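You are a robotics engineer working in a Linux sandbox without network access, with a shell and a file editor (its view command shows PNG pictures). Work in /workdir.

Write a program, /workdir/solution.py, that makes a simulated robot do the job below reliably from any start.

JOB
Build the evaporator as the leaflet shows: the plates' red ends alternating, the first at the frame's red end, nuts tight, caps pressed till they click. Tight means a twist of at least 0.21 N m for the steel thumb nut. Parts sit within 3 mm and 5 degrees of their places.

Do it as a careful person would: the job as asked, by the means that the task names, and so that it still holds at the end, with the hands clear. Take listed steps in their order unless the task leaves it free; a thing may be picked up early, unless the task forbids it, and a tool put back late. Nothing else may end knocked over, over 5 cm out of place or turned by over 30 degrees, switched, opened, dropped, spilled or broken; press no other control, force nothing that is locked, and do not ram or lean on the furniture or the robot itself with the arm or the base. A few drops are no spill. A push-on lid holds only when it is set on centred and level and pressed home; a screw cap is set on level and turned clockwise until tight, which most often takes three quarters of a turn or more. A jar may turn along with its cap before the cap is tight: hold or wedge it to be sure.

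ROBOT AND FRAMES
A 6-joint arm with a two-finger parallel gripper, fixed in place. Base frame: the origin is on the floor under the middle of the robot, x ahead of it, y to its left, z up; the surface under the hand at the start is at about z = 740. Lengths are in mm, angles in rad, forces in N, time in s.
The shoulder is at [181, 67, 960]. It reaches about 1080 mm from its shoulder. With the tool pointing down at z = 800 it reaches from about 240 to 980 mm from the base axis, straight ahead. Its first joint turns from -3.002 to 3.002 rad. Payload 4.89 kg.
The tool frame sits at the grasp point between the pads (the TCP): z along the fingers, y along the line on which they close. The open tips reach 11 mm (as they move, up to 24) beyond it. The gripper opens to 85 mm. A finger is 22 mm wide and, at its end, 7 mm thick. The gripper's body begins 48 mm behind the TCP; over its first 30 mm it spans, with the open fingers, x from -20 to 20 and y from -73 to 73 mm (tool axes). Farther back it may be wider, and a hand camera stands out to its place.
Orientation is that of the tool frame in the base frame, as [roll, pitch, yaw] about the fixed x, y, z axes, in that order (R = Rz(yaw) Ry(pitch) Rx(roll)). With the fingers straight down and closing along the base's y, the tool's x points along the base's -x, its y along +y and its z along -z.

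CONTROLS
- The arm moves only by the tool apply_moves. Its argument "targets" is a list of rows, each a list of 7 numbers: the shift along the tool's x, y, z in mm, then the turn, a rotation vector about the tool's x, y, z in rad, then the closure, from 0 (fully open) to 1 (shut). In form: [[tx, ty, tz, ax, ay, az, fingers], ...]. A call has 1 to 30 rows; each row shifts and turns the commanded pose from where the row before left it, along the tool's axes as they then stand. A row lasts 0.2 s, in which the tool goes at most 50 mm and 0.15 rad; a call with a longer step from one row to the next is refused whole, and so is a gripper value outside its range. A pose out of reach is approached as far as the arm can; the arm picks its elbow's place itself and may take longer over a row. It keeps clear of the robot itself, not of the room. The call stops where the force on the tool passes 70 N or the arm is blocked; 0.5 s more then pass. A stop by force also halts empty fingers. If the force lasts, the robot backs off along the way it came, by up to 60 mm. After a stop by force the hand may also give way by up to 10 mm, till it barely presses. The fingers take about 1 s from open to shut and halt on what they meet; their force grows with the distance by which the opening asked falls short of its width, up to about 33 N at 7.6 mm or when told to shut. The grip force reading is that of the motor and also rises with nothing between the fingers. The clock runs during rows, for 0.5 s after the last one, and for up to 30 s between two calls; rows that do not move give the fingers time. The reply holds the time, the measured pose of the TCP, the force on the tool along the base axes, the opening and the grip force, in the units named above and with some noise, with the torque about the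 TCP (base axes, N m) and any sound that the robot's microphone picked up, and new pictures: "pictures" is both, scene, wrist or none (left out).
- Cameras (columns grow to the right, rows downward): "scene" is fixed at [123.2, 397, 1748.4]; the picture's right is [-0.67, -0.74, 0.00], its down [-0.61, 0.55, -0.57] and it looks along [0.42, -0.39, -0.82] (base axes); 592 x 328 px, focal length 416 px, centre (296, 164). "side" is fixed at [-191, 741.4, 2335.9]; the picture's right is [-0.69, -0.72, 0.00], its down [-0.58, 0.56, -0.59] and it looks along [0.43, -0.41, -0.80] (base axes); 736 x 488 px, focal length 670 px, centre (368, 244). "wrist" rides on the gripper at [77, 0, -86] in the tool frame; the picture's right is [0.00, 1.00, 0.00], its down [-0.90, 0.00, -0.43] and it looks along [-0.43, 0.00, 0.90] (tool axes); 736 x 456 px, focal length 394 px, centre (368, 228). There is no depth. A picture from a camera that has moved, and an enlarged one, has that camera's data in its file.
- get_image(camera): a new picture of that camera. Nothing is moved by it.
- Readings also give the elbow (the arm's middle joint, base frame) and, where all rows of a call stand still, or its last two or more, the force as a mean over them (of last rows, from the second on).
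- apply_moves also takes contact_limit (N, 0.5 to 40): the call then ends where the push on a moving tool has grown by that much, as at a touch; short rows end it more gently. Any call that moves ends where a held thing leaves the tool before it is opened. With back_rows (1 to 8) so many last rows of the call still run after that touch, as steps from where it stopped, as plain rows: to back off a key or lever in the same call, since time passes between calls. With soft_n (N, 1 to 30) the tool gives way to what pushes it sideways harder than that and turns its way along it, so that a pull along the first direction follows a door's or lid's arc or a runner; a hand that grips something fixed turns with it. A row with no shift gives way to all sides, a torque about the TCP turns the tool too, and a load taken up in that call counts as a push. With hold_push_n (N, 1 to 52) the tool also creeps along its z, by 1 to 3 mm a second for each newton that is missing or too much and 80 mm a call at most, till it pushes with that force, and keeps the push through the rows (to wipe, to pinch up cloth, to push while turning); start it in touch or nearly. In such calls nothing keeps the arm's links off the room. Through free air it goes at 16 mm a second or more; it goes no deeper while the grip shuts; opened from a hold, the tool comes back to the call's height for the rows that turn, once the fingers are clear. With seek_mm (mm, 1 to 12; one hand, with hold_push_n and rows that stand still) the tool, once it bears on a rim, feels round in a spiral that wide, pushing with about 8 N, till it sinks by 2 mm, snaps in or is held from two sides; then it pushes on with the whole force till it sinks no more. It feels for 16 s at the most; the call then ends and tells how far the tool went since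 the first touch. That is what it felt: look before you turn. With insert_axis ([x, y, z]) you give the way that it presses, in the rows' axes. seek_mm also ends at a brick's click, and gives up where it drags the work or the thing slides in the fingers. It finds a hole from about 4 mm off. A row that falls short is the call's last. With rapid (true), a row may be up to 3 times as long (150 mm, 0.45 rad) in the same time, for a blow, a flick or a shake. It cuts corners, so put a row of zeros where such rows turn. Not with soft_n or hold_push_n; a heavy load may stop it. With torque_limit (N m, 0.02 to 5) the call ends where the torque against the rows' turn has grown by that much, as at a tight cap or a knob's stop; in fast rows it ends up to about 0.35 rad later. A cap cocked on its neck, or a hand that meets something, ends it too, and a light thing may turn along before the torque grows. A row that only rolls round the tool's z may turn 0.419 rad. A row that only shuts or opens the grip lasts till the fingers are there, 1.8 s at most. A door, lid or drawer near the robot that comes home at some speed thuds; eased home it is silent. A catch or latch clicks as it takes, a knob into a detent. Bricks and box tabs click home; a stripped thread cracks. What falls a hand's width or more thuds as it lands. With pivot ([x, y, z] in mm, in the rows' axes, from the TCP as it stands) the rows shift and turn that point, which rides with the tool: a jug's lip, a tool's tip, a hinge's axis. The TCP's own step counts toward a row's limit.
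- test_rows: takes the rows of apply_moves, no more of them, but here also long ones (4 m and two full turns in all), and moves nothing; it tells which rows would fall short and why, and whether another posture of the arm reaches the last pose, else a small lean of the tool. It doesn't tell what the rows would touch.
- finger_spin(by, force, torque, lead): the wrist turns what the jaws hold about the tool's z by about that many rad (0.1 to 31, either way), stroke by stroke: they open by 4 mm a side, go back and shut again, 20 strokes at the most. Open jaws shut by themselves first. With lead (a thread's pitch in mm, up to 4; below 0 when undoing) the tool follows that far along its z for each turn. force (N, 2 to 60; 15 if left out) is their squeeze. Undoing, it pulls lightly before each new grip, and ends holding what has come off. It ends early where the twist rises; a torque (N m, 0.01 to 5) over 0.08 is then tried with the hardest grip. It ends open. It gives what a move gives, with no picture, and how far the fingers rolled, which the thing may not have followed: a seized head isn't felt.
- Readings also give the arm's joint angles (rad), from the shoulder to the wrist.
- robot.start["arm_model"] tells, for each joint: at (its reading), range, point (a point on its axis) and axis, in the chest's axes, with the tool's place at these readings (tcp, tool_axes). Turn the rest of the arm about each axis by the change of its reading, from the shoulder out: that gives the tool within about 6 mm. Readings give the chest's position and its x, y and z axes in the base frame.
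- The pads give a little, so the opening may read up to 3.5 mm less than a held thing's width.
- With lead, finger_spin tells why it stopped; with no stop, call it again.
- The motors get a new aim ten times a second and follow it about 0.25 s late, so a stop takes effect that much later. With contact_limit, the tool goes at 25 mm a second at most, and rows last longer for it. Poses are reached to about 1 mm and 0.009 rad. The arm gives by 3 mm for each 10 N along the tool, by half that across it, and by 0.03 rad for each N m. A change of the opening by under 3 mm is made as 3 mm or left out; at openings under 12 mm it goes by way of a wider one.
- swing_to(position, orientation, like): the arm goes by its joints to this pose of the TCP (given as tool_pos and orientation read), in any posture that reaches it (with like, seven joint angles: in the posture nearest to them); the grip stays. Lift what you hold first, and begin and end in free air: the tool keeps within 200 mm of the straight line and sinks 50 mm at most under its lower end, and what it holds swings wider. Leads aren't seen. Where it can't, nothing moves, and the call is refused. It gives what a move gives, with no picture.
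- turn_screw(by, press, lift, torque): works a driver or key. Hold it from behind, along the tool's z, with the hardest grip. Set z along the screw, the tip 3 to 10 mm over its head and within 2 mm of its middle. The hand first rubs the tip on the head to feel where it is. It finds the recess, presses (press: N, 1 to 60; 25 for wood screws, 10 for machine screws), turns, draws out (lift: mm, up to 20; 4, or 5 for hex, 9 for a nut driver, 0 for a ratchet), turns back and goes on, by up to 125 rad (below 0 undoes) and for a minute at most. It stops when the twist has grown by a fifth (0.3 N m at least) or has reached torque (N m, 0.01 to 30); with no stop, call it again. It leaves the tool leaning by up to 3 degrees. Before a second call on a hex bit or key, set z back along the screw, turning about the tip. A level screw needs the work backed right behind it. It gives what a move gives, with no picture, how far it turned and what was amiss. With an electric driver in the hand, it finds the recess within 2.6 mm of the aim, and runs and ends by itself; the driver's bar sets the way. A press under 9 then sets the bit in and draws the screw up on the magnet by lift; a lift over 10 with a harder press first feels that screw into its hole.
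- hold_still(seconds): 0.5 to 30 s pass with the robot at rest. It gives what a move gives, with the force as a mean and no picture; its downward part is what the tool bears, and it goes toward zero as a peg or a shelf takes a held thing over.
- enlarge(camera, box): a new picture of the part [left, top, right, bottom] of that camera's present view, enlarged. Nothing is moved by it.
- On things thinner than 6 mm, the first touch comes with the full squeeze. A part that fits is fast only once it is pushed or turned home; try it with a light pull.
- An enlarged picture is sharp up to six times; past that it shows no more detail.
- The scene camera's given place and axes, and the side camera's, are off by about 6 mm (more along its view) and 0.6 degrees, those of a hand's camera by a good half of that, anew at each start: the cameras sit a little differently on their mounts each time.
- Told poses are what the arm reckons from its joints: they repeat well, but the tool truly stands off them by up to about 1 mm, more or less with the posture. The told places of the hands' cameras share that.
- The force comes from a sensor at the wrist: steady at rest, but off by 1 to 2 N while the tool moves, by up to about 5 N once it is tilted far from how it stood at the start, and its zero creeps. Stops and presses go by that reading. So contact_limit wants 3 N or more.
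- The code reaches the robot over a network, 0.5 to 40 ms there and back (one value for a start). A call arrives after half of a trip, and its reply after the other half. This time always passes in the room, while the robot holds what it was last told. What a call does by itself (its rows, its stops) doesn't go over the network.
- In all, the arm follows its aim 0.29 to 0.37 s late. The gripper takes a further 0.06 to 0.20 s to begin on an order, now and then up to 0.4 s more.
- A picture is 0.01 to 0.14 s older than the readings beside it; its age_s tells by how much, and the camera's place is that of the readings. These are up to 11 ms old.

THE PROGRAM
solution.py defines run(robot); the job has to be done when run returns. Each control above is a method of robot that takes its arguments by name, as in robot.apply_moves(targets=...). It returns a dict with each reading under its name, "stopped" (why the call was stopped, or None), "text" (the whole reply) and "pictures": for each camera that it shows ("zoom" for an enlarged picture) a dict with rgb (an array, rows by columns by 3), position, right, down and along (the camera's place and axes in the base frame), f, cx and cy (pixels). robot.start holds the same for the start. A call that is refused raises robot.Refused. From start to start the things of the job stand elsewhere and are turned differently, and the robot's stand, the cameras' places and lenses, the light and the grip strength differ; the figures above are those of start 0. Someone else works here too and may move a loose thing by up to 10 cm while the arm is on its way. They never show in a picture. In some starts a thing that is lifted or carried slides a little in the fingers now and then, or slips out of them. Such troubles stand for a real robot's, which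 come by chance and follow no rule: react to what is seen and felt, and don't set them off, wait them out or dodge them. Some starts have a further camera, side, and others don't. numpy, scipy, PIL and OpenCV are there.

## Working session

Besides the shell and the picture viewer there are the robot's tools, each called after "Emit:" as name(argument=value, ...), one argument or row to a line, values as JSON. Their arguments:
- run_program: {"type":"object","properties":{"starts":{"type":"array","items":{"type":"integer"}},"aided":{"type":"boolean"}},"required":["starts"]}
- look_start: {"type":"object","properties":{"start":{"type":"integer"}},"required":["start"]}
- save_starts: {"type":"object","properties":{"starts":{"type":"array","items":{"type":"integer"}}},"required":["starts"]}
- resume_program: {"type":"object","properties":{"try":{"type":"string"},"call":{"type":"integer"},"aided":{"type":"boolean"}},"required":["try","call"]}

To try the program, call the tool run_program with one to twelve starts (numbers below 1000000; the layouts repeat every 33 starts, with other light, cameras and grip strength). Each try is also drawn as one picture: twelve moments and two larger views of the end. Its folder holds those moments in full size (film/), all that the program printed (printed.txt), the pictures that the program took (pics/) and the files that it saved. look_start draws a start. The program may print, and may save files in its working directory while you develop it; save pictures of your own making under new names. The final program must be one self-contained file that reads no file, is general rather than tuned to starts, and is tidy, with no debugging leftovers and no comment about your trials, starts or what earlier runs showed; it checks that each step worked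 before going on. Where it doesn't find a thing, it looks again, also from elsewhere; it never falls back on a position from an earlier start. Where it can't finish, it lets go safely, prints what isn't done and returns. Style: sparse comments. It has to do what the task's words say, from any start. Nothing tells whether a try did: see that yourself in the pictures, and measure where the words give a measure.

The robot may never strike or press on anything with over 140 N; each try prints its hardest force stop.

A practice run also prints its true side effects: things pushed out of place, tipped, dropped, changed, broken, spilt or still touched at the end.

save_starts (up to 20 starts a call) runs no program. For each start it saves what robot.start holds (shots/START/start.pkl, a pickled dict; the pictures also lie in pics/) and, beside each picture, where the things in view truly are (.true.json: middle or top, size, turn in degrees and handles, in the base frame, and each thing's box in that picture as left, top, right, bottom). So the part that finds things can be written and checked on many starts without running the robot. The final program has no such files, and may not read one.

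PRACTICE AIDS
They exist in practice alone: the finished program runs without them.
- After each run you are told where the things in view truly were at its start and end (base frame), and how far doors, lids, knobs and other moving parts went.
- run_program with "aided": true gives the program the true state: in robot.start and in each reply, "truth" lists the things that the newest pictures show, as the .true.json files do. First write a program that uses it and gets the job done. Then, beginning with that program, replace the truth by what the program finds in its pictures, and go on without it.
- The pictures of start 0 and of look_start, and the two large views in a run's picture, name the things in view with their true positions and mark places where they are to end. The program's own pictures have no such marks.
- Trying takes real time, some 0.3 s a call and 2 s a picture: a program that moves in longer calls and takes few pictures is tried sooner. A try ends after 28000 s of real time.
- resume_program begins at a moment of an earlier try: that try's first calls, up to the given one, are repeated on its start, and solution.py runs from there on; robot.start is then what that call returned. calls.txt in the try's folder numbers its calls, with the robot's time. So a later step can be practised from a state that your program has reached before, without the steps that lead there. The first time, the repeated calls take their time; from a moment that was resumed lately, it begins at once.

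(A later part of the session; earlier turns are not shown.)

```bash
cd /workdir && cat src/c_job.py
```

```text
# ---------------------------------------------------------------- room for the hand

HIGH = TABLE + 320.0
CARRY = TABLE + 110.0
THREAD_START, CAP_SEAT = STACK_TOP + 12.0, STACK_TOP + 14.5
TIGHT = 0.34


def hand_balls(gap):
    """Balls that cover the hand and its camera, in the tool's axes: x, y, z, radius."""
    y, z = gap / 2, tip_reach(gap)
    finger = [(x, y + 4, z - up, 4.5) for x in (-7, 0, 7) for up in (4, 12)]
    finger += [(0, y + 8, z - 26, 12), (0, y + 12, z - 50, 18), (0, 46, -65, 26)]
    body = [(0, 0, -85, 44), (0, 0, -130, 48), (0, 0, -185, 48), (0, 0, -242, 60), (77, 0, -86, 25), (48, 0, -100, 24)]
    return np.array(finger + [(x, -y, z, r) for x, y, z, r in finger] + body)


def clearance(centres, radii, boxes):
    least = 1e3
    for pose, (low, high) in boxes:
        p = pose.inv().at(centres)
        outside = np.maximum(low - p, p - high)
        least = min(least, (np.linalg.norm(outside.clip(0), axis=1) + outside.max(1).clip(None, 0) - radii).min())
    return least


def grip_on(part, turn, pitch, lean=0.0):
    """The tool's pose in the part's axes; a pitched pad keeps its lowest corner at the part's tip height."""
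    R = rotv([lean, 0, 0]) @ down(turn, pitch)
    aside = 0.0 if not part.round else 8 * abs(np.sin(pitch))
    beyond = (part.waist - part.tips - (11 - aside) * abs(np.sin(pitch))) / np.cos(pitch)
    tips = part.waist * UP + R[:, 2] * beyond - R[:, 0] * aside * np.sign(pitch)
    return Pose(tips - R[:, 2] * tip_reach(part.width), R)


def apart(a, b):
    return norm((a.t - b.t)[:2])


class Slipped(Exception):
    pass


# ---------------------------------------------------------------- the job

class Job:
    def __init__(self, robot):
        self.robot, self.arm = robot, Arm(robot)
        self.eye, self.mount = self.arm.pose.inv() @ camera_of(robot.start["pictures"]["wrist"]), np.zeros(6)
        self.frame, self.leaflet, self.racks = None, [], []
        self.loose = {part: [] for part in (PLATE, COVER, NUT, CAP)}
        self.built, self.surveys = [], 0
        self.held, self.in_hand, self.taken_at = None, None, None

    # ---- getting about

    def room(self, tool, gap, boxes):
        """The least distance of the hand, the wrist and the forearm from some boxes."""
        arm, balls = self.arm, hand_balls(gap)
        centre, out, _, _ = arm.wrist(tool.t, tool.R[:, 2])
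        end = arm.forearm_end(tool)
        links = [centre - arm.WRIST_LINK * out] + [end + (arm.base - end) * s for s in (0, 0.08, 0.16, 0.24, 0.32)]
        return clearance(np.vstack([tool.at(balls[:, :3]), links]), np.r_[balls[:, 3], [55] * len(links)], boxes)

    def go(self, goal, gap=None):
        """Travels through free air, round the front of the leaflet where that is in the way."""
        arm, routes = self.arm, []

        def room(pose):
            if not arm.reaches(pose):
                return -100
            load = (pose @ self.in_hand).at(self.held.edges[::8, :3]) if self.held else [pose.t]
            return min(self.room(pose, arm.gap, self.leaflet), clearance(load, 10, self.leaflet))

        front = unit(self.leaflet[0][0].R[:, 2] * [1, 1, 0]) if self.leaflet else np.zeros(3)
        enough = min(20, room(arm.aim), room(goal)) - 3
        for a, b in [(0, 0), (0, 70), (70, 0), (70, 70), (140, 0), (0, 140), (140, 140), (250, 70), (70, 250), (250, 250)]:
            route = [pose.shifted(d * front) for pose, d in ((arm.aim, a), (goal, b)) if d] + [goal]
            legs = zip([arm.aim] + route, route)
            routes.append((min(room(pose) for leg in legs for pose in arm.path(*leg, 12)), route))
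            if routes[-1][0] >= enough:
                break
        done = arm.move(*max(routes, key=lambda r: r[0])[1], gap=gap)
        self.check_grip()
        if not done and norm(arm.pose.t - goal.t) > 25:
            raise Failed("the arm did not get through: %s" % arm.read["stopped"])

    def raised(self, tool):
        """The tool's pose lifted until the fingertips and what they hold are over the studs."""
        lowest = tool.at([0, 0, tip_reach(self.held.width if self.held else 0)])[2]
        if self.held:
            lowest = min(lowest, (tool @ self.in_hand).at([self.held.box[0], -self.held.box[0]])[:, 2].min())
        return self.arm.pulled_in(tool.shifted(max(0.0, CARRY - lowest) * UP))

    def rise(self):
        start = self.arm.aim
        top = self.raised(start)
        straight = start.shifted((top.t[2] - start.t[2]) * UP)
        self.arm.move(straight if self.arm.reaches(straight) else start.shifted(30 * UP), top, step=25)
        self.check_grip()

    def check_grip(self):
        if self.held and not -4.5 < self.arm.gap - self.held.width < 2.5:
            raise Slipped

    # ---- looking

    def look(self):
        picture = self.robot.get_image(camera="wrist")["pictures"]["wrist"]
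        return View(picture, self.eye, self.mount, self.arm.gap, self.leaflet)

    def look_from(self, radius, bearing, z=HIGH, turn=0.0, pitch=0.0):
        spot = self.arm.base + radius * vec(np.cos(bearing), np.sin(bearing), 0)
        self.go(self.arm.pulled_in(Pose([*spot[:2], z], down(bearing + turn, pitch))))
        return self.look()

    def survey(self, middle):
        """Views of the table on both sides of a bearing; each survey looks from other places."""
        spots = [[(460, -0.6), (460, 0), (460, 0.6), (700, 0.6), (700, 0.2), (700, -0.2), (700, -0.6)],
                 [(540, -0.3), (400, 0), (540, 0.3), (540, 0.9), (800, 0.75), (800, 0.4), (620, 0), (800, -0.4),
                  (800, -0.75), (540, -0.9)],
                 [(620, a) for a in np.arange(-1.4, 1.5, 0.4)] + [(380, a) for a in (1.1, 0.4, -0.4, -1.1)]]
        self.surveys += 1
        self.go(self.arm.pulled_in(Pose([*self.arm.aim.t[:2], HIGH], down(self.arm.bearing(self.arm.aim.t)))), FULL_GAP)
        return [self.look_from(radius, middle + turn) for radius, turn in spots[(self.surveys - 1) % len(spots)]]

    def begin(self):
        """Finds the frame and the leaflet, calibrates the hand camera on the frame, and lists the loose parts."""
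        arm, scene = self.arm, self.robot.start["pictures"]["scene"]
        eye, along = vec(*scene["position"]), vec(*scene["along"])
        middle = arm.bearing(eye + along * (TABLE - eye[2]) / along[2])
        for _ in range(4):
            views = self.survey(middle)
            frames = [fit for view in views for fit in find(FRAME, view)]
            if not frames:
                continue
            seen = max(frames, key=lambda fit: fit.count).pose
            self.frame = flat(*seen.t[:2], TABLE, seen.yaw)
            radius, middle = norm((seen.t - arm.base)[:2]), arm.bearing(seen.t)
            pair = [self.look_from(radius - 60, middle + a, HIGH - 20, -2 * a, 0.45) for a in (-0.11, 0.11)]
            self.leaflet = find_leaflet(*pair)
            close = [self.look_from(radius - back, middle, TABLE + z, turn) for back, z, turn in
                     [(110, 220, 0), (40, 190, 1.57), (0, 120, 1.57), (0, 120, 0), (0, 120, -1.57), (40, 190, -1.57)]]
            frames = [fit.pose for fit in find(FRAME, close[0])] + [self.frame]
            mount, frame = calibrate(close, FRAME, flat(*frames[0].t[:2], TABLE, frames[0].yaw))
            if all(Fit(FRAME, frame, [view], LEVEL, NEAR).good(0.5) for view in close):
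                break
        else:
            raise Failed("the frame was not found")
        self.mount, self.frame = mount, frame
        for view in views + pair:
            view.remount(mount)
        self.leaflet = find_leaflet(*pair)
        for view in views:
            view.screens += self.leaflet
        for part in self.loose:
            for view in views + close[:1]:
                self.notice(part, view)
        self.racks = [(flat(*pose.t[:2], TABLE, pose.yaw), box((-65, -46, 0), (65, 46, RACK))) for pose in self.loose[PLATE]]

    def notice(self, part, view):
        """Brings the list of loose parts of a kind up to date; gives those that the view shows."""
        screens = [(self.frame, box((-122, -62, 0), (122, 62, STUD_TOP + 10)))] if part.round else []
        if part is NUT:
            screens += [(pose, box(p.box[0] - [3, 3, RACK], p.box[1] + [3, 3, 28 if p is COVER else 3]))
                        for p in (PLATE, COVER) for pose in self.loose[p]]
        seen = [fit.pose for fit in find(part, view, screens) if apart(fit.pose, self.frame) > 15]
        self.loose[part] = [old for old in self.loose[part] if all(apart(old, new) > 20 for new in seen)] + seen
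        return seen

    def bulk(self):
        """Boxes round what has been built so far."""
        def post(x, y, half, top):
            return self.frame, box((x - half, y - half, 0), (x + half, y + half, top))

        parts = [part for part, _ in self.built]
        boxes = [(self.frame, box((-100, -28, 0), (100, 28, BED + PLATE_PITCH * parts.count(PLATE))))]
        if COVER in parts:
            boxes += [(self.frame, box((-105, -57, STACK_TOP), (105, 57, STACK_TOP + COVER_TOP))),
                      (self.frame, box((-40, -6, 0), (40, 6, STACK_TOP + 23)))]
            boxes += [post(x, y, 8, STACK_TOP + PORT_TOP - 1) for x, y in PORTS]
        return boxes + [post(*seat.t[:2], part.width / 2, seat.t[2] + part.height) for part, seat in self.built if part.round]

    def see_frame(self, view):
        """Measures the frame anew where the view shows enough of it; tells whether its place is sure."""
        load = [(view.tool @ self.in_hand, self.held.box)] if self.held else []
        covered = any(part is COVER for part, _ in self.built)
        fit = Fit(CLOSED if covered else FRAME, self.frame, [view], RAISED, WIDE[1:], self.bulk() + load)
        unmoved = fit.good(0.55, 3) and apart(fit.pose, self.frame) < 2
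        clear = fit.good(0.7, 15) and fit.count >= 90
        if clear and not (unmoved and self.held is COVER):
            self.frame = flat(*fit.pose.t[:2], TABLE, fit.pose.yaw)
        return clear or unmoved

    def find_frame(self):
        """Looks for the frame all round where it last stood, with what is held off to one side of the view."""
        last = self.frame
        front = last.R[:, 1] * np.sign(last.R[:, 1] @ (self.arm.base - last.t))
        self.rise()
        for back, along, turn in [(140, 30, 0), (140, 30, np.pi), (230, 100, 0), (230, 100, np.pi), (60, 100, 0), (60, 100, np.pi)]:
            R = down(last.yaw + turn)
            self.go(self.arm.pulled_in(Pose(last.t + back * front + along * R[:, 0] + 170 * UP, R)))
            view = self.look()
            for self.frame in [last, *guess_frames(view)]:
                if self.see_frame(view):
                    return
            self.frame = last
        raise Failed("the frame is no longer to be seen")

    def see_held(self, view):
        """Fits the part between the fingers."""
        part, tool = self.held, view.tool
        fit = Fit(part, tool @ self.in_hand, [view], ROUND if part.round else TILTED, NEAR)
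        if not fit.good():
            fit = Fit(part, tool @ self.in_hand, [view], ROUND if part.round else TILTED, (14,) + WIDE)
        if fit.good():
            self.in_hand = tool.inv() @ fit.pose
        return fit.good()

    # ---- picking up

    def choose_grip(self, part, pose):
        """The most upright grip that the arm reaches with room for the fingers, or None."""
        others = [(p, kind.box) for kind, poses in self.loose.items() for p in poses if 8 < apart(p, pose) < 250]
        boxes = self.leaflet + others + self.bulk() + [(self.frame, FRAME.box)]
        if part.round:
            boxes += [rack for rack in self.racks if apart(rack[0], pose) < 250]
            levels = [[grip_on(part, turn, pitch) for turn in np.arange(0, 6.28, 0.131)]
                      for pitch in (0, 0.1, -0.1, 0.2, -0.2, -0.3, -0.4, -0.5, -0.6, -0.7, -0.8, -0.9)]
        else:
            levels = [[grip_on(part, turn, 0, s * lean) for turn in (0, np.pi) for s in (-1, 1)]
                      for lean in (0, 0.03, 0.06, 0.1, 0.14)]
        best = (-12.0, None)
        for grips in levels:
            for grip in grips:
                tool = pose @ grip
                if self.arm.reaches(tool) and self.arm.reaches(tool.shifted(32 * UP)):
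                    room = min(self.room(tool.shifted(up * UP), part.opening, boxes) for up in (0, 40))
                    best = max(best, (min(room, 7) - 0.3 * abs(self.arm.roll(tool)), grip), key=lambda b: b[0])
            if best[0] > 2:
                break
        return best[1]

    def forget(self, part, pose):
        self.loose[part] = [other for other in self.loose[part] if apart(other, pose) > 20]

    def fetch(self, part):
        searches = 0
        for _ in range(16):
            if not self.loose[part]:
                searches += 1
                if searches > 3:
                    break
                for view in self.survey(self.arm.bearing(self.frame.t)):
                    self.notice(part, view)
            elif self.take(part, min(self.loose[part], key=lambda pose: norm(pose.t - self.arm.base))):
                return
        raise Failed("no %s could be found and picked up" % part.name)

    def take(self, part, pose):
        """One try at picking up the part that was seen at a pose."""
        arm, hold = self.arm, ROUND if part.round else TILTED
        grip = self.choose_grip(part, pose)
        self.forget(part, pose)
        if not grip:
            return False
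        self.go(self.raised(pose @ grip), part.opening)
        view = self.look()
        seen = {kind: self.notice(kind, view) for kind in self.loose}[part]
        fits = [Fit(part, p, [view], hold, NEAR) for p in seen + [pose] if apart(p, pose) < 12]
        fits = [fit for fit in fits if fit.good(0.75)]
        self.forget(part, pose)
        grip = fits and self.choose_grip(part, fits[0].pose)
        if not grip:
            return False
        pose = fits[0].pose
        self.go(self.raised(pose @ grip))
        for up, options in ((32, {}), (0, dict(step=4, contact_limit=6))):
            arrived = arm.settle((pose @ grip).shifted(up * UP), **options)
            fit = Fit(part, pose, [self.look()], hold, NEAR)
            if not arrived or not fit.good() or apart(fit.pose, pose) > (6 if up else 2.5):
                self.rise()
                self.notice(part, self.look())
                return False
            pose = fit.pose
        arm.grip(0)
        self.held, self.in_hand, self.taken_at = part, arm.pose.inv() @ pose, arm.aim
        self.check_grip()
        self.see_held(self.look())
        self.rise()
        return True

    def let_go(self):
        opening = self.held.width + 12
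        self.held = None
        self.arm.grip(opening)
        self.rise()

    # ---- putting in place

    def choose_turn(self, seat):
        """The seat, turned as far as the held part allows to where the hand has most room."""
        part = self.held
        turns = np.arange(0, 6.28, np.pi / 18) if part.round else [0, np.pi] if part is COVER else [0]
        studs = [(self.frame, box((x - 4, y - 4, 0), (x + 4, y + 4, STUD_TOP))) for x, y in STUDS]
        boxes = self.leaflet + [(pose, (low, high)) for pose, (low, high) in self.bulk() + studs
                                if norm((low + high)[:2] / 2 - seat.t[:2]) > 5 or high[0] - low[0] > 40]

        def worth(turned):
            tool = self.frame @ turned @ self.in_hand.inv()
            room = self.room(tool, part.width + 12, boxes) if self.arm.reaches(tool.shifted(60 * UP)) else -100
            return min(room, 8) - 0.5 * abs(self.arm.roll(tool))

        return max((seat @ flat(0, 0, 0, turn) for turn in turns), key=worth)

    def place(self, seat, entry, slack):
        """Lowers the held part from the height `entry` until it is within `slack` of its seat in the frame."""
        arm, part = self.arm, self.held
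        for attempt in range(6):
            turned = self.choose_turn(seat)
            tool = self.raised(self.frame @ turned @ self.in_hand.inv())
            if part.round:
                tool = tool.shifted(-50 * unit(tool.R[:, 0] * [1, 1, 0]))
            elif part is COVER:
                tool = tool.shifted(135 * self.frame.R[:, 1] * np.sign(self.frame.R[:, 1] @ (arm.base - tool.t)))
            self.go(arm.pulled_in(tool))
            view = self.look()
            self.see_held(view)
            if not self.see_frame(view):
                self.find_frame()
                continue
            target = self.frame @ turned
            tool = target @ self.in_hand.inv()
            self.go(self.raised(tool))
            arm.settle(tool.shifted((entry + 5 - seat.t[2]) * UP), step=10)
            self.check_grip()
            arm.move(tool.shifted(-2 * UP), step=4, contact_limit=5)
            self.check_grip()
            if arm.pose.t[2] - tool.t[2] > slack and part is not PLATE and attempt:
                arm.seek()
                self.check_grip()
            if arm.pose.t[2] - tool.t[2] <= slack:
                return tool
            self.rise()
        raise Failed("the %s does not go onto its place" % part.name)

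    def is_seated(self, part, seat):
        view = self.look()
        if not self.see_frame(view):
            self.find_frame()
            view = self.look()
        fit = Fit(part, self.frame @ seat, [view], ROUND if part.round else TILTED, NEAR)
        off = (self.frame @ seat).inv() @ fit.pose
        return fit.good() and norm(off.t[:2]) < 2.5 and abs(off.t[2]) < 3 and norm(turn_of(off.R)) < 0.04

    def mount_part(self, part, seat, entry, slack):
        for _ in range(6):
            try:
                self.fetch(part)
                tool = self.place(seat, entry, slack)
                if part is CAP:
                    self.press(tool)
                self.let_go()
            except Slipped:
                self.held = None
                self.arm.grip(part.opening)
                self.rise()
                self.notice(part, self.look())
                continue
            self.built.append((part, seat))
            if part is NUT or self.is_seated(part, seat):
                return
            raise Failed("the %s does not sit right" % part.name)
        raise Failed("the %s keeps slipping" % part.name)

    def press(self, tool):
        self.arm.sounds.clear()
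        self.arm.move(tool.shifted(-9 * UP), step=1, contact_limit=17)

    # ---- the nuts

    def over_nut(self, stud):
        """Brings the open fingers down round a nut on its stud."""
        arm = self.arm
        self.go(arm.rolled(self.frame.at([*stud, 135]), -UP, -1.9), NUT.width + 11)
        if not self.see_frame(self.look()):
            self.find_frame()
            return self.over_nut(stud)
        low = arm.rolled(self.frame.at([*stud, STACK_TOP + COVER_TOP + 3.5 + tip_reach(NUT.width)]), -UP, -1.9)
        arm.move(low.shifted(24 * UP))
        if not arm.move(low, step=5, contact_limit=7):
            raise Failed("the fingers do not get round a nut")
        return low

    def stroke(self, low, feel):
        """Grips the nut, turns it and lets go; gives the turn made and the most twist that it stood."""
        arm = self.arm
        arm.settle(low)
        arm.grip(0)
        if abs(arm.gap - NUT.width) > 4.5:
            raise Failed("there is no nut on the stud")
        first, zero, most = arm.roll(arm.pose), arm.read["wrist_torque"][2], 0.0
        if feel or not arm.twist(3.8, torque_limit=0.15):
            while most < TIGHT and arm.roll(arm.pose) < first + 3.8:
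                arm.twist(0.16)
                most = max(most, arm.read["wrist_torque"][2] - zero)
        turned = arm.roll(arm.pose) - first
        arm.grip(NUT.width + 11)
        return turned, most

    def run_down(self, stud):
        low = self.over_nut(stud)
        for n in range(7):
            if n:
                self.arm.twist(-3.8)
            if self.stroke(low, False)[1] > 0:
                break
        self.rise()

    def tighten(self):
        """Goes round the nuts crosswise until none of them gives any more."""
        twists = dict.fromkeys(STUDS, 0.0)
        for _ in range(14):
            gave = False
            for stud in STUDS:
                turned, twists[stud] = self.stroke(self.over_nut(stud), twists[stud] > 0.15)
                gave |= turned > 0.7 or twists[stud] < TIGHT
                self.rise()
            if not gave:
                return
        raise Failed("the nuts do not come tight")

    def build(self):
        self.begin()
        for k in range(PLATES):
            self.mount_part(PLATE, flat(0, 0, BED + k * PLATE_PITCH, k * np.pi), STUD_TOP, 6)
        self.mount_part(COVER, flat(0, 0, STACK_TOP), STUD_TOP, 4)
        for stud in STUDS:
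            self.mount_part(NUT, flat(*stud, THREAD_START), STUD_TOP, 7)
            self.run_down(stud)
        self.tighten()
        for port in PORTS:
            self.mount_part(CAP, flat(*port, CAP_SEAT), STACK_TOP + PORT_TOP, 5)


def run(robot):
    job = Job(robot)
    try:
        job.build()
        print("The evaporator is built.")
    except Failed as reason:
        print("Not finished:", reason)
    job.rise()
```

```bash
cd /workdir && cat dev/lib.py dev/pics.py dev/fr.py dev/zs.py; ls runs; du -sh runs; df -h /workdir; ls runs/016_start2 | head -40; sed -n 1,200p runs/016_start2/log.txt | cut -c1-170 | tail -110
```

```text
import sys,pickle,glob,time,os
for _f in sorted(glob.glob('/workdir/src/*.py')): exec(compile(open(_f).read(),_f,'exec'))
np.set_printoptions(precision=2,suppress=True,linewidth=200,legacy='1.25')
def tool(r): return Pose(r['tool_pos'],Rotation.from_euler('xyz',r['orientation']).as_matrix())
def mk(e,i=0,mount=np.zeros(6),white=None):
    r,L=e; return View(L[i],tool(r).inv()@camera_of(L[i]),mount,r['finger_gap'],[])
NAMES={FRAME:'frame',PLATE:'channel',COVER:'pressure',NUT:'nut',CAP:'cap'}
CAL=pickle.load(open('/workdir/dev/cal14.pkl','rb'))
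def draw(v,fit,reach=1.5,sc=2,screens=(),im=None):
    if im is None: im=cv2.resize(np.clip(v.rgb[:,:,::-1]*150,0,255).astype(np.uint8),None,fx=sc,fy=sc,interpolation=cv2.INTER_CUBIC)
    if fit is None: return im
    P,n,found,shown,pix=v.match(fit.part.edges,fit.pose,reach,screens); r=(n*(P-v.camera.t)).sum(1)
    for p,f,s,e in zip(v.pixels(P),found,shown,r):
        if np.abs(p).max()<5000: cv2.circle(im,(int((p[0]+.5)*sc*4),int((p[1]+.5)*sc*4)),5,(255,0,255) if not s else (0,0,255) if not f else (0,255,0) if abs(e)<max(.45,.7*pix) else (0,200,255),-1,cv2.LINE_AA,2)
    return im
def sheet(I,n=2,name='/workdir/m1.png',size=None):
    I=[cv2.resize(i,size or I[0].shape[1::-1],interpolation=cv2.INTER_AREA) for i in I]; I+=[I[0]*0]*(-len(I)%n)
    cv2.imwrite(name,np.vstack([np.hstack(I[i:i+n]) for i in range(0,len(I),n)]))

import json
from pics import picfile
KINDS=[PLATE,COVER,NUT,CAP]
class _A(Arm):
    def __init__(s): s.base=vec(181,67,960)
def replay(r,n):
    """job state and view at a call"""
    f,n=picfile(r,n); d=pickle.load(open(f'/workdir/runs/{r}/looks.pkl','rb'))[n]
    p=json.load(open(f[:-3]+'json')); p['rgb']=cv2.imread(f)[:,:,::-1]
    j=Job.__new__(Job); P=lambda p:Pose(*p); j.arm=_A()
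    if 'base' in d: j.arm.base=d['base']
    j.eye,j.mount,j.frame,j.leaflet,j.racks=P(d['eye']),d['mount'],P(d['frame']),[(P(p),b) for p,b in d['leaflet']],[(P(p),b) for p,b in d['racks']]
    j.loose={k:[P(p) for p in L] for k,L in zip(KINDS,d['loose'])}; j.built=[(KINDS[k],P(p)) for k,p in d['built']]
    j.held,j.in_hand=(KINDS[d['held'][0]],Pose(*d['held'][1:])) if d['held'] else (None,None)
    return j,View(p,j.eye,j.mount,d['gap'],j.leaflet)
import sys,cv2,numpy as np,glob,os
def picfile(r,n):
    r=f'/workdir/runs/{r}'
    calls=[int(l.split()[0]) for l in open(r+'/calls.txt') if 'get_image' in l]
    F=sorted((f for f in glob.glob(r+'/pics/*_wrist.png') if int(os.path.basename(f).split('_')[0])>0),key=lambda f:int(os.path.basename(f).split('_')[0]))
    n=max(c for c in calls if c<=n)
    return F[calls.index(n)-len(calls)],n
if __name__=='__main__':
  I=[]
  for a in sys.argv[1:]:
    r,ns=a.split(':')
    for n in ns.split(','):
        f,n=picfile(r,int(n))
        im=cv2.resize(cv2.imread(f),(736,456)); cv2.putText(im,f'{r} {n}',(5,18),0,.6,(0,0,255),2); I.append(im)
  n=2 if len(I)<=4 else 3
  I+=[I[0]*0]*(-len(I)%n)
  M=np.vstack([np.hstack(I[i:i+n]) for i in range(0,len(I),n)])
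  if n==3: M=cv2.resize(M,None,fx=.7,fy=.7,interpolation=cv2.INTER_AREA)
  cv2.imwrite('/workdir/m1.png',M)
from lib import *
I=[]
for a in sys.argv[1:]:
    r,ns=a.split(':')
    for n in ns.split(','):
        j,v=replay(r,int(n))
        load=[(v.tool@j.in_hand,j.held.box)] if j.held else []
        part=CLOSED if any(p is COVER for p,_ in j.built) else FRAME
        ft=Fit(part,j.frame,[v],RAISED,WIDE[1:],j.bulk()+load)
        im=draw(v,ft,screens=j.bulk()+load)
        if j.held: draw(v,Fit(j.held,v.tool@j.in_hand,[v],ROUND if j.held.round else TILTED,NEAR),im=im)
        cv2.putText(im,f'{r} {n} {ft.share:.2f} {ft.count}',(5,36),0,1.2,(0,0,255),2); I.append(im)
sheet(I,2,size=(920,570))
from lib import *
I=[]
for r,n in (('016_start2',235),('016_start4',243),('016_start4',315),('016_start11',457),('016_start3',463),('016_start9',341),('016_start16',369),('016_start12',345),('016_start1',336)):
    j,v=replay(r,n)
    C=[j.frame.at([x,y,81]) for x,y in STUDS]
    C=[c for c in C if v.shows(c)[0] and v.inside(v.pixels(c)+[30,30]) and v.inside(v.pixels(c)-[30,30])]
    C.sort(key=lambda c:norm((c-v.camera.t)[:2]))
    for c in C[:2]:
        u=v.pixels(c).round().astype(int); im=np.clip(v.rgb[u[1]-30:u[1]+30,u[0]-30:u[0]+30,::-1]*150,0,255).astype(np.uint8)
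        im=cv2.resize(im,None,fx=5,fy=5,interpolation=cv2.INTER_CUBIC)
        for rad,z,col in ((3.15,0,(0,0,255)),(4,-.85,(0,255,0))):
            a=np.arange(0,6.28,.4); P=c+np.column_stack([rad*np.cos(a),rad*np.sin(a),0*a+z])
            for p in (v.pixels(P)-u+30.5)*5: cv2.circle(im,tuple(p.round().astype(int).tolist()),1,col,-1)
        d=c-v.camera.t; cv2.putText(im,'%s %.0f deg'%(r[4:],np.degrees(np.arctan2(norm(d[:2]),-d[2]))),(3,14),0,.5,(0,255,255),1); I.append(im)
sheet(I,5)
003_start0
004_start0
005_start0
006_start0
007_start0
008_start0
009_start0
010_start0
011_start0
012_start0
013_start0
014_start1
014_start11
014_start12
014_start16
014_start19
014_start2
014_start20
014_start26
014_start3
014_start32
014_start4
014_start9
015_start1
015_start2
015_start3
015_start4
016_start1
016_start11
016_start12
016_start16
016_start2
016_start3
016_start4
016_start9
6.3G	runs
Filesystem      Size  Used Avail Use% Mounted on
/dev/vda        252G  7.9G   74G  10% /
calls.txt
film
film.png
log.txt
looks.pkl
pics
printed.txt
solution.py
state_114.pkl
state_135.pkl
state_153.pkl
state_171.pkl
state_190.pkl
state_218.pkl
state_288.pkl
state_31.pkl
state_352.pkl
state_53.pkl
state_556.pkl
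state_614.pkl
state_72.pkl
state_92.pkl
[215 295.5s]    ! apply_moves {'contact_limit': 5} [454.4, -511.1, 828.7] F [0.0, 0.6, -2.5] gap 12.1 stopped in row 9: the force on the tool changed by as much as was as
[215 295.5s]  placed: over by 0.0 F [ 0.   0.6 -2.5]
[218 298.4s]    frame True share 0.78 n 58 firm 24 z 740.5 moved [0.0, 0.0] -0.0
[218 298.4s]  seated True share 0.94 n 108 firm 23 z 795.8 [-0.3  0.5 -0.2] r[-0.2 -0.1  0. ]
[218 298.4s] MOUNT nut [-33. -46.  68.]
[218 298.4s]  take nut [ 516.7 -166.5  740. ] y0.0 tilt0.0
[221 306.8s]  take -> False share 0.19 n 6 firm 1 z 740.0 gap 45.6 lean 0.80 roll -2.32
[221 306.8s]  take nut [ 172.8 -527.1  740. ] y-0.0 tilt0.0
[223 313.5s]  take -> False share 0.34 n 11 firm 4 z 740.0 gap 45.6 lean 0.00 roll 0.09
[223 313.5s]  take nut [ 738.8 -134.9  740. ] y-0.0 tilt0.0
[232 324.4s]    held True share 1.00 n 32 firm 11 z 740.1 moved [0.24, 0.23, 0.0] [0. 0. 0.] gap 27.7
[233 326.6s]  take -> True share 1.00 n 32 firm 11 z 740.1 gap 27.7 lean 0.01 roll -0.00
[235 330.7s]    held True share 1.00 n 32 firm 11 z 850.0 moved [0.02, 0.01, 0.0] [0. 0. 0.] gap 27.7
[235 330.7s]    frame True share 0.72 n 28 firm 12 z 740.0 moved [0.0, 0.0] -0.0
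[238 336.3s]    ! apply_moves {'contact_limit': 5} [462.1, -567.5, 834.4] F [-0.1, 0.3, 0.3] gap 27.3 stopped in row 7: the force on the tool changed by as much as was as
[238 336.3s]  placed: over by -0.0 F [-0.1  0.3  0.3]
[242 342.6s]    frame True share 0.77 n 48 firm 17 z 739.9 moved [0.0, 0.0] -0.0
[249 354.9s]    stroke [3.8, 0.0] [0.0] F [ 0.3  1.  -1.8]
[255 365.3s]    stroke [3.8, 0.0] [0.03] F [-0.1 -0.3 -1.4]
[261 375.4s]    stroke [3.8, 0.0] [0.03] F [ 0.1  0.3 -1.6]
[267 385.5s]    stroke [3.8, 0.0] [0.02] F [-0.7  0.5 -1.3]
[276 398.7s]    stroke [3.8, 0.0] [0.04] F [ 0.  -0.1 -0.6]
[281 408.1s]    stroke [3.8, 0.0] [0.03] F [-0.8  0.9 -1.5]
[287 418.2s]    stroke [3.8, 0.0] [0.03] F [ 0.   1.  -1.3]
[288 419.6s] MOUNT nut [33. 46. 68.]
[288 419.6s]  take nut [ 720.9 -238.8  740. ] y0.0 tilt0.0
[299 432.8s]    held True share 1.00 n 32 firm 11 z 740.3 moved [0.29, 0.35, 0.0] [0. 0. 0.] gap 28.1
[300 434.9s]  take -> True share 1.00 n 32 firm 11 z 740.3 gap 28.1 lean 0.00 roll -0.02
[302 437.5s]    held True share 1.00 n 32 firm 11 z 848.9 moved [0.02, -0.02, 0.0] [ 0.  0. -0.] gap 28.1
[302 437.5s]    frame True share 0.85 n 138 firm 39 z 740.4 moved [-0.11, 0.35] 0.02
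[308 445.2s]    ! apply_moves {'contact_limit': 5} [447.2, -455.4, 833.4] F [0.0, 0.7, 0.4] gap 28.1 stopped in row 7: the force on the tool changed by as much as was ask
[308 445.2s]  placed: over by -0.2 F [0.  0.7 0.4]
[312 451.5s]    frame True share 0.83 n 19 firm 8 z 739.9 moved [0.0, 0.0] 0.0
[318 461.3s]    stroke [3.79, 0.0] [0.03] F [-1.4  0.7 -0. ]
[323 470.4s]    stroke [3.8, 0.0] [0.04] F [-0.8  1.  -1.4]
[328 479.3s]    stroke [3.8, 0.0] [0.04] F [-0.3  0.8 -1.5]
[333 488.2s]    stroke [3.8, 0.0] [0.03] F [-0.1  1.  -1.1]
[339 498.3s]    stroke [3.8, 0.0] [0.04] F [-0.1  0.8 -0.9]
[345 508.2s]    stroke [3.8, 0.0] [0.03] F [-0.3  0.3 -0.8]
[351 518.2s]    stroke [3.79, 0.0] [0.03] F [-0.7  0.4 -1.5]
[352 519.6s] MOUNT nut [ 33. -46.  68.]
[352 519.6s]  take nut [ 811.7 -183.4  740. ] y-0.0 tilt0.0
[363 533.2s]    held True share 1.00 n 32 firm 11 z 740.4 moved [0.23, 0.16, 0.0] [0. 0. 0.] gap 27.7
[364 535.4s]  take -> True share 1.00 n 32 firm 11 z 740.4 gap 27.7 lean 0.00 roll -0.02
[366 538.4s]    held True share 1.00 n 32 firm 11 z 850.1 moved [0.01, 0.01, 0.0] [0. 0. 0.] gap 27.7
[366 538.4s]    frame True share 0.84 n 21 firm 5 z 740.1 moved [0.0, 0.0] 0.0
[369 543.1s]    ! apply_moves {'contact_limit': 5} [510.1, -522.0, 833.9] F [0.3, 1.0, -2.9] gap 27.7 stopped in row 7: the force on the tool changed by as much as was as
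[369 543.1s]  placed: over by -0.2 F [ 0.3  1.  -2.9]
[373 549.4s]    frame False share 0.15 n 7 firm 1 z 740.0 moved [0.0, 0.0] 0.0
[373 549.4s] FIND FRAME
[376 552.5s]    frame True share 0.91 n 74 firm 15 z 740.5 moved [0.0, 0.0] 0.0
[378 554.4s]    frame False share 0.08 n 9 firm 2 z 740.1 moved [0.0, 0.0] 0.0
[378 554.4s] FIND FRAME
[381 557.6s]    frame True share 0.91 n 73 firm 15 z 740.6 moved [0.0, 0.0] 0.0
[383 559.6s]    frame False share 0.10 n 5 firm 1 z 739.9 moved [0.0, 0.0] 0.0
[383 559.6s] FIND FRAME
[386 562.8s]    frame True share 0.93 n 75 firm 15 z 740.6 moved [0.0, 0.0] 0.0
[388 564.7s]    frame False share 0.13 n 6 firm 1 z 740.0 moved [0.0, 0.0] 0.0
[388 564.7s] FIND FRAME
[391 567.8s]    frame True share 0.94 n 59 firm 13 z 740.1 moved [0.0, 0.0] 0.0
[393 569.8s]    frame False share 0.22 n 7 firm 2 z 740.0 moved [0.0, 0.0] 0.0
[393 569.8s] FIND FRAME
[396 572.9s]    frame True share 0.92 n 65 firm 14 z 740.2 moved [0.0, 0.0] 0.0
[398 574.9s]    frame False share 0.12 n 5 firm 1 z 739.9 moved [0.0, 0.0] 0.0
[398 574.9s] FIND FRAME
[401 578.0s]    frame True share 0.95 n 60 firm 14 z 740.1 moved [0.0, 0.0] 0.0
[403 580.0s]    frame False share 0.16 n 7 firm 1 z 740.0 moved [0.0, 0.0] 0.0
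[403 580.0s] FIND FRAME
[406 583.1s]    frame True share 0.97 n 68 firm 15 z 740.2 moved [0.0, 0.0] 0.0
[408 585.0s]    frame False share 0.11 n 11 firm 3 z 740.0 moved [0.0, 0.0] 0.0
[408 585.0s] FIND FRAME
[411 588.2s]    frame True share 0.93 n 76 firm 15 z 740.8 moved [0.0, 0.0] 0.0
[413 590.1s]    frame False share 0.17 n 7 firm 1 z 739.9 moved [0.0, 0.0] 0.0
[413 590.1s] FIND FRAME
[416 593.2s]    frame True share 0.91 n 68 firm 15 z 740.4 moved [0.0, 0.0] 0.0
[418 595.1s]    frame False share 0.16 n 7 firm 2 z 740.0 moved [0.0, 0.0] 0.0
[418 595.1s] FIND FRAME
[421 598.3s]    frame True share 0.90 n 74 firm 15 z 740.5 moved [0.0, 0.0] 0.0
[423 600.2s]    frame False share 0.06 n 5 firm 1 z 740.0 moved [0.0, 0.0] 0.0
[423 600.2s] FIND FRAME
[426 603.3s]    frame True share 0.90 n 72 firm 14 z 740.6 moved [0.0, 0.0] 0.0
[428 605.2s]    frame False share 0.11 n 6 firm 2 z 739.9 moved [0.0, 0.0] 0.0
[428 605.2s] FIND FRAME
[431 608.4s]    frame True share 0.91 n 68 firm 15 z 740.3 moved [0.0, 0.0] 0.0
[433 610.3s]    frame False share 0.09 n 4 firm 1 z 740.0 moved [0.0, 0.0] 0.0
[433 610.3s] FIND FRAME
[436 613.5s]    frame True share 0.94 n 67 firm 15 z 740.2 moved [0.0, 0.0] 0.0
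[438 615.4s]    frame False share 0.14 n 6 firm 1 z 740.0 moved [0.0, 0.0] 0.0
[438 615.4s] FIND FRAME
[441 618.5s]    frame True share 0.94 n 59 firm 13 z 740.1 moved [0.0, 0.0] 0.0
[443 620.4s]    frame False share 0.14 n 6 firm 1 z 739.9 moved [0.0, 0.0] 0.0
[443 620.4s] FIND FRAME
[446 623.5s]    frame True share 0.93 n 55 firm 13 z 740.0 moved [0.0, 0.0] 0.0
[448 625.5s]    frame False share 0.11 n 7 firm 2 z 740.0 moved [0.0, 0.0] 0.0
[448 625.5s] FIND FRAME
[451 628.6s]    frame True share 0.97 n 57 firm 14 z 740.0 moved [0.0, 0.0] 0.0
[453 630.5s]    frame False share 0.16 n 7 firm 2 z 740.0 moved [0.0, 0.0] 0.0
[453 630.5s] FIND FRAME
[456 633.7s]    frame True share 0.93 n 66 firm 14 z 740.2 moved [0.0, 0.0] 0.0
[458 635.6s]    frame False share 0.09 n 5 firm 1 z 740.0 moved [0.0, 0.0] 0.0
[458 635.6s] FIND FRAME
[461 638.7s]    frame True share 0.85 n 68 firm 13 z 740.6 moved [0.0, 0.0] 0.0
[463 640.6s]    frame False share 0.14 n 6 firm 1 z 740.0 moved [0.0, 0.0] 0.0
[463 640.6s] FIND FRAME
[466 643.8s]    frame True share 0.95 n 60 firm 14 z 740.1 moved [0.0, 0.0] 0.0
[468 645.7s]    frame False share 0.10 n 7 firm 1 z 740.0 moved [0.0, 0.0] 0.0
[468 645.7s] FIND FRAME
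[471 648.9s]    frame True share 0.94 n 60 firm 14 z 740.1 moved [0.0, 0.0] 0.0
[473 650.8s]    frame False share 0.19 n 8 firm 2 z 740.0 moved [0.0, 0.0] 0.0
[473 650.8s] FIND FRAME
```

View /workdir/start0/pics/000_side.png

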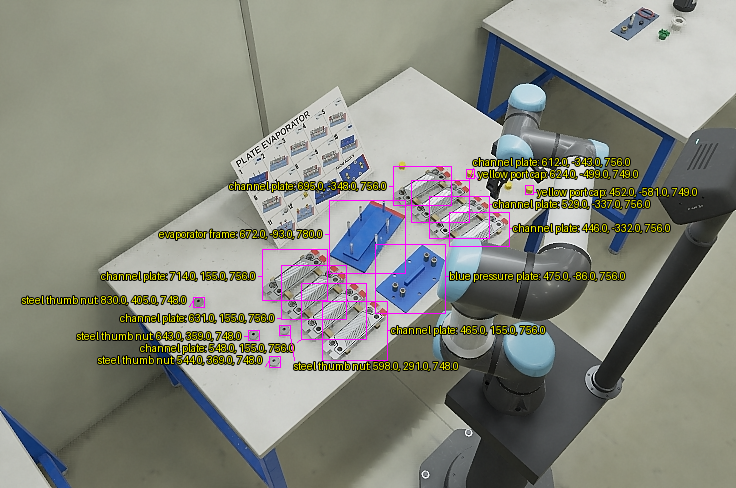

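```bash
cd /workdir && python dev/pics.py 016_start2:218,235,242,302,312,366,373,376,378 && for r in 016_start*; do :; done; for r in runs/016_start*; do echo $r; grep -n "MOUNT nut" $r/log.txt | cut -c1-60 | tr '\n' ' '; echo; done
```

```text
runs/016_start1
99:[254 341.7s] MOUNT nut [-33. -46.  68.] 119:[324 455.3s] MOUNT nut [33. 46. 68.] 135:[385 558.2s] MOUNT nut [ 33. -46.  68.] 151:[448 662.9s] MOUNT nut [-33.  46.  68.] 
runs/016_start11
94:[228 310.5s] MOUNT nut [-33. -46.  68.] 118:[307 429.9s] MOUNT nut [33. 46. 68.] 137:[377 539.4s] MOUNT nut [ 33. -46.  68.] 153:[445 648.0s] MOUNT nut [-33.  46.  68.] 
runs/016_start12
98:[262 366.8s] MOUNT nut [-33. -46.  68.] 116:[328 477.2s] MOUNT nut [33. 46. 68.] 132:[391 581.4s] MOUNT nut [ 33. -46.  68.] 148:[460 694.7s] MOUNT nut [-33.  46.  68.] 
runs/016_start16
106:[277 376.1s] MOUNT nut [-33. -46.  68.] 128:[348 510.8s] MOUNT nut [33. 46. 68.] 148:[415 620.6s] MOUNT nut [ 33. -46.  68.] 164:[483 731.8s] MOUNT nut [-33.  46.  68.] 
runs/016_start2
95:[218 298.4s] MOUNT nut [-33. -46.  68.] 115:[288 419.6s] MOUNT nut [33. 46. 68.] 131:[352 519.6s] MOUNT nut [ 33. -46.  68.] 231:[556 768.1s] MOUNT nut [-33.  46.  68.] 
runs/016_start3
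103:[255 348.3s] MOUNT nut [-33. -46.  68.] 123:[326 466.0s] MOUNT nut [33. 46. 68.] 139:[385 568.5s] MOUNT nut [ 33. -46.  68.] 155:[447 674.4s] MOUNT nut [-33.  46.  68.] 
runs/016_start4
97:[228 321.8s] MOUNT nut [-33. -46.  68.] 119:[302 442.6s] MOUNT nut [33. 46. 68.] 139:[371 558.7s] MOUNT nut [ 33. -46.  68.] 155:[441 673.8s] MOUNT nut [-33.  46.  68.] 
runs/016_start9
104:[248 339.7s] MOUNT nut [-33. -46.  68.] 132:[328 483.6s] MOUNT nut [33. 46. 68.] 148:[394 590.6s] MOUNT nut [ 33. -46.  68.] 164:[453 692.1s] MOUNT nut [-33.  46.  68.] 
```

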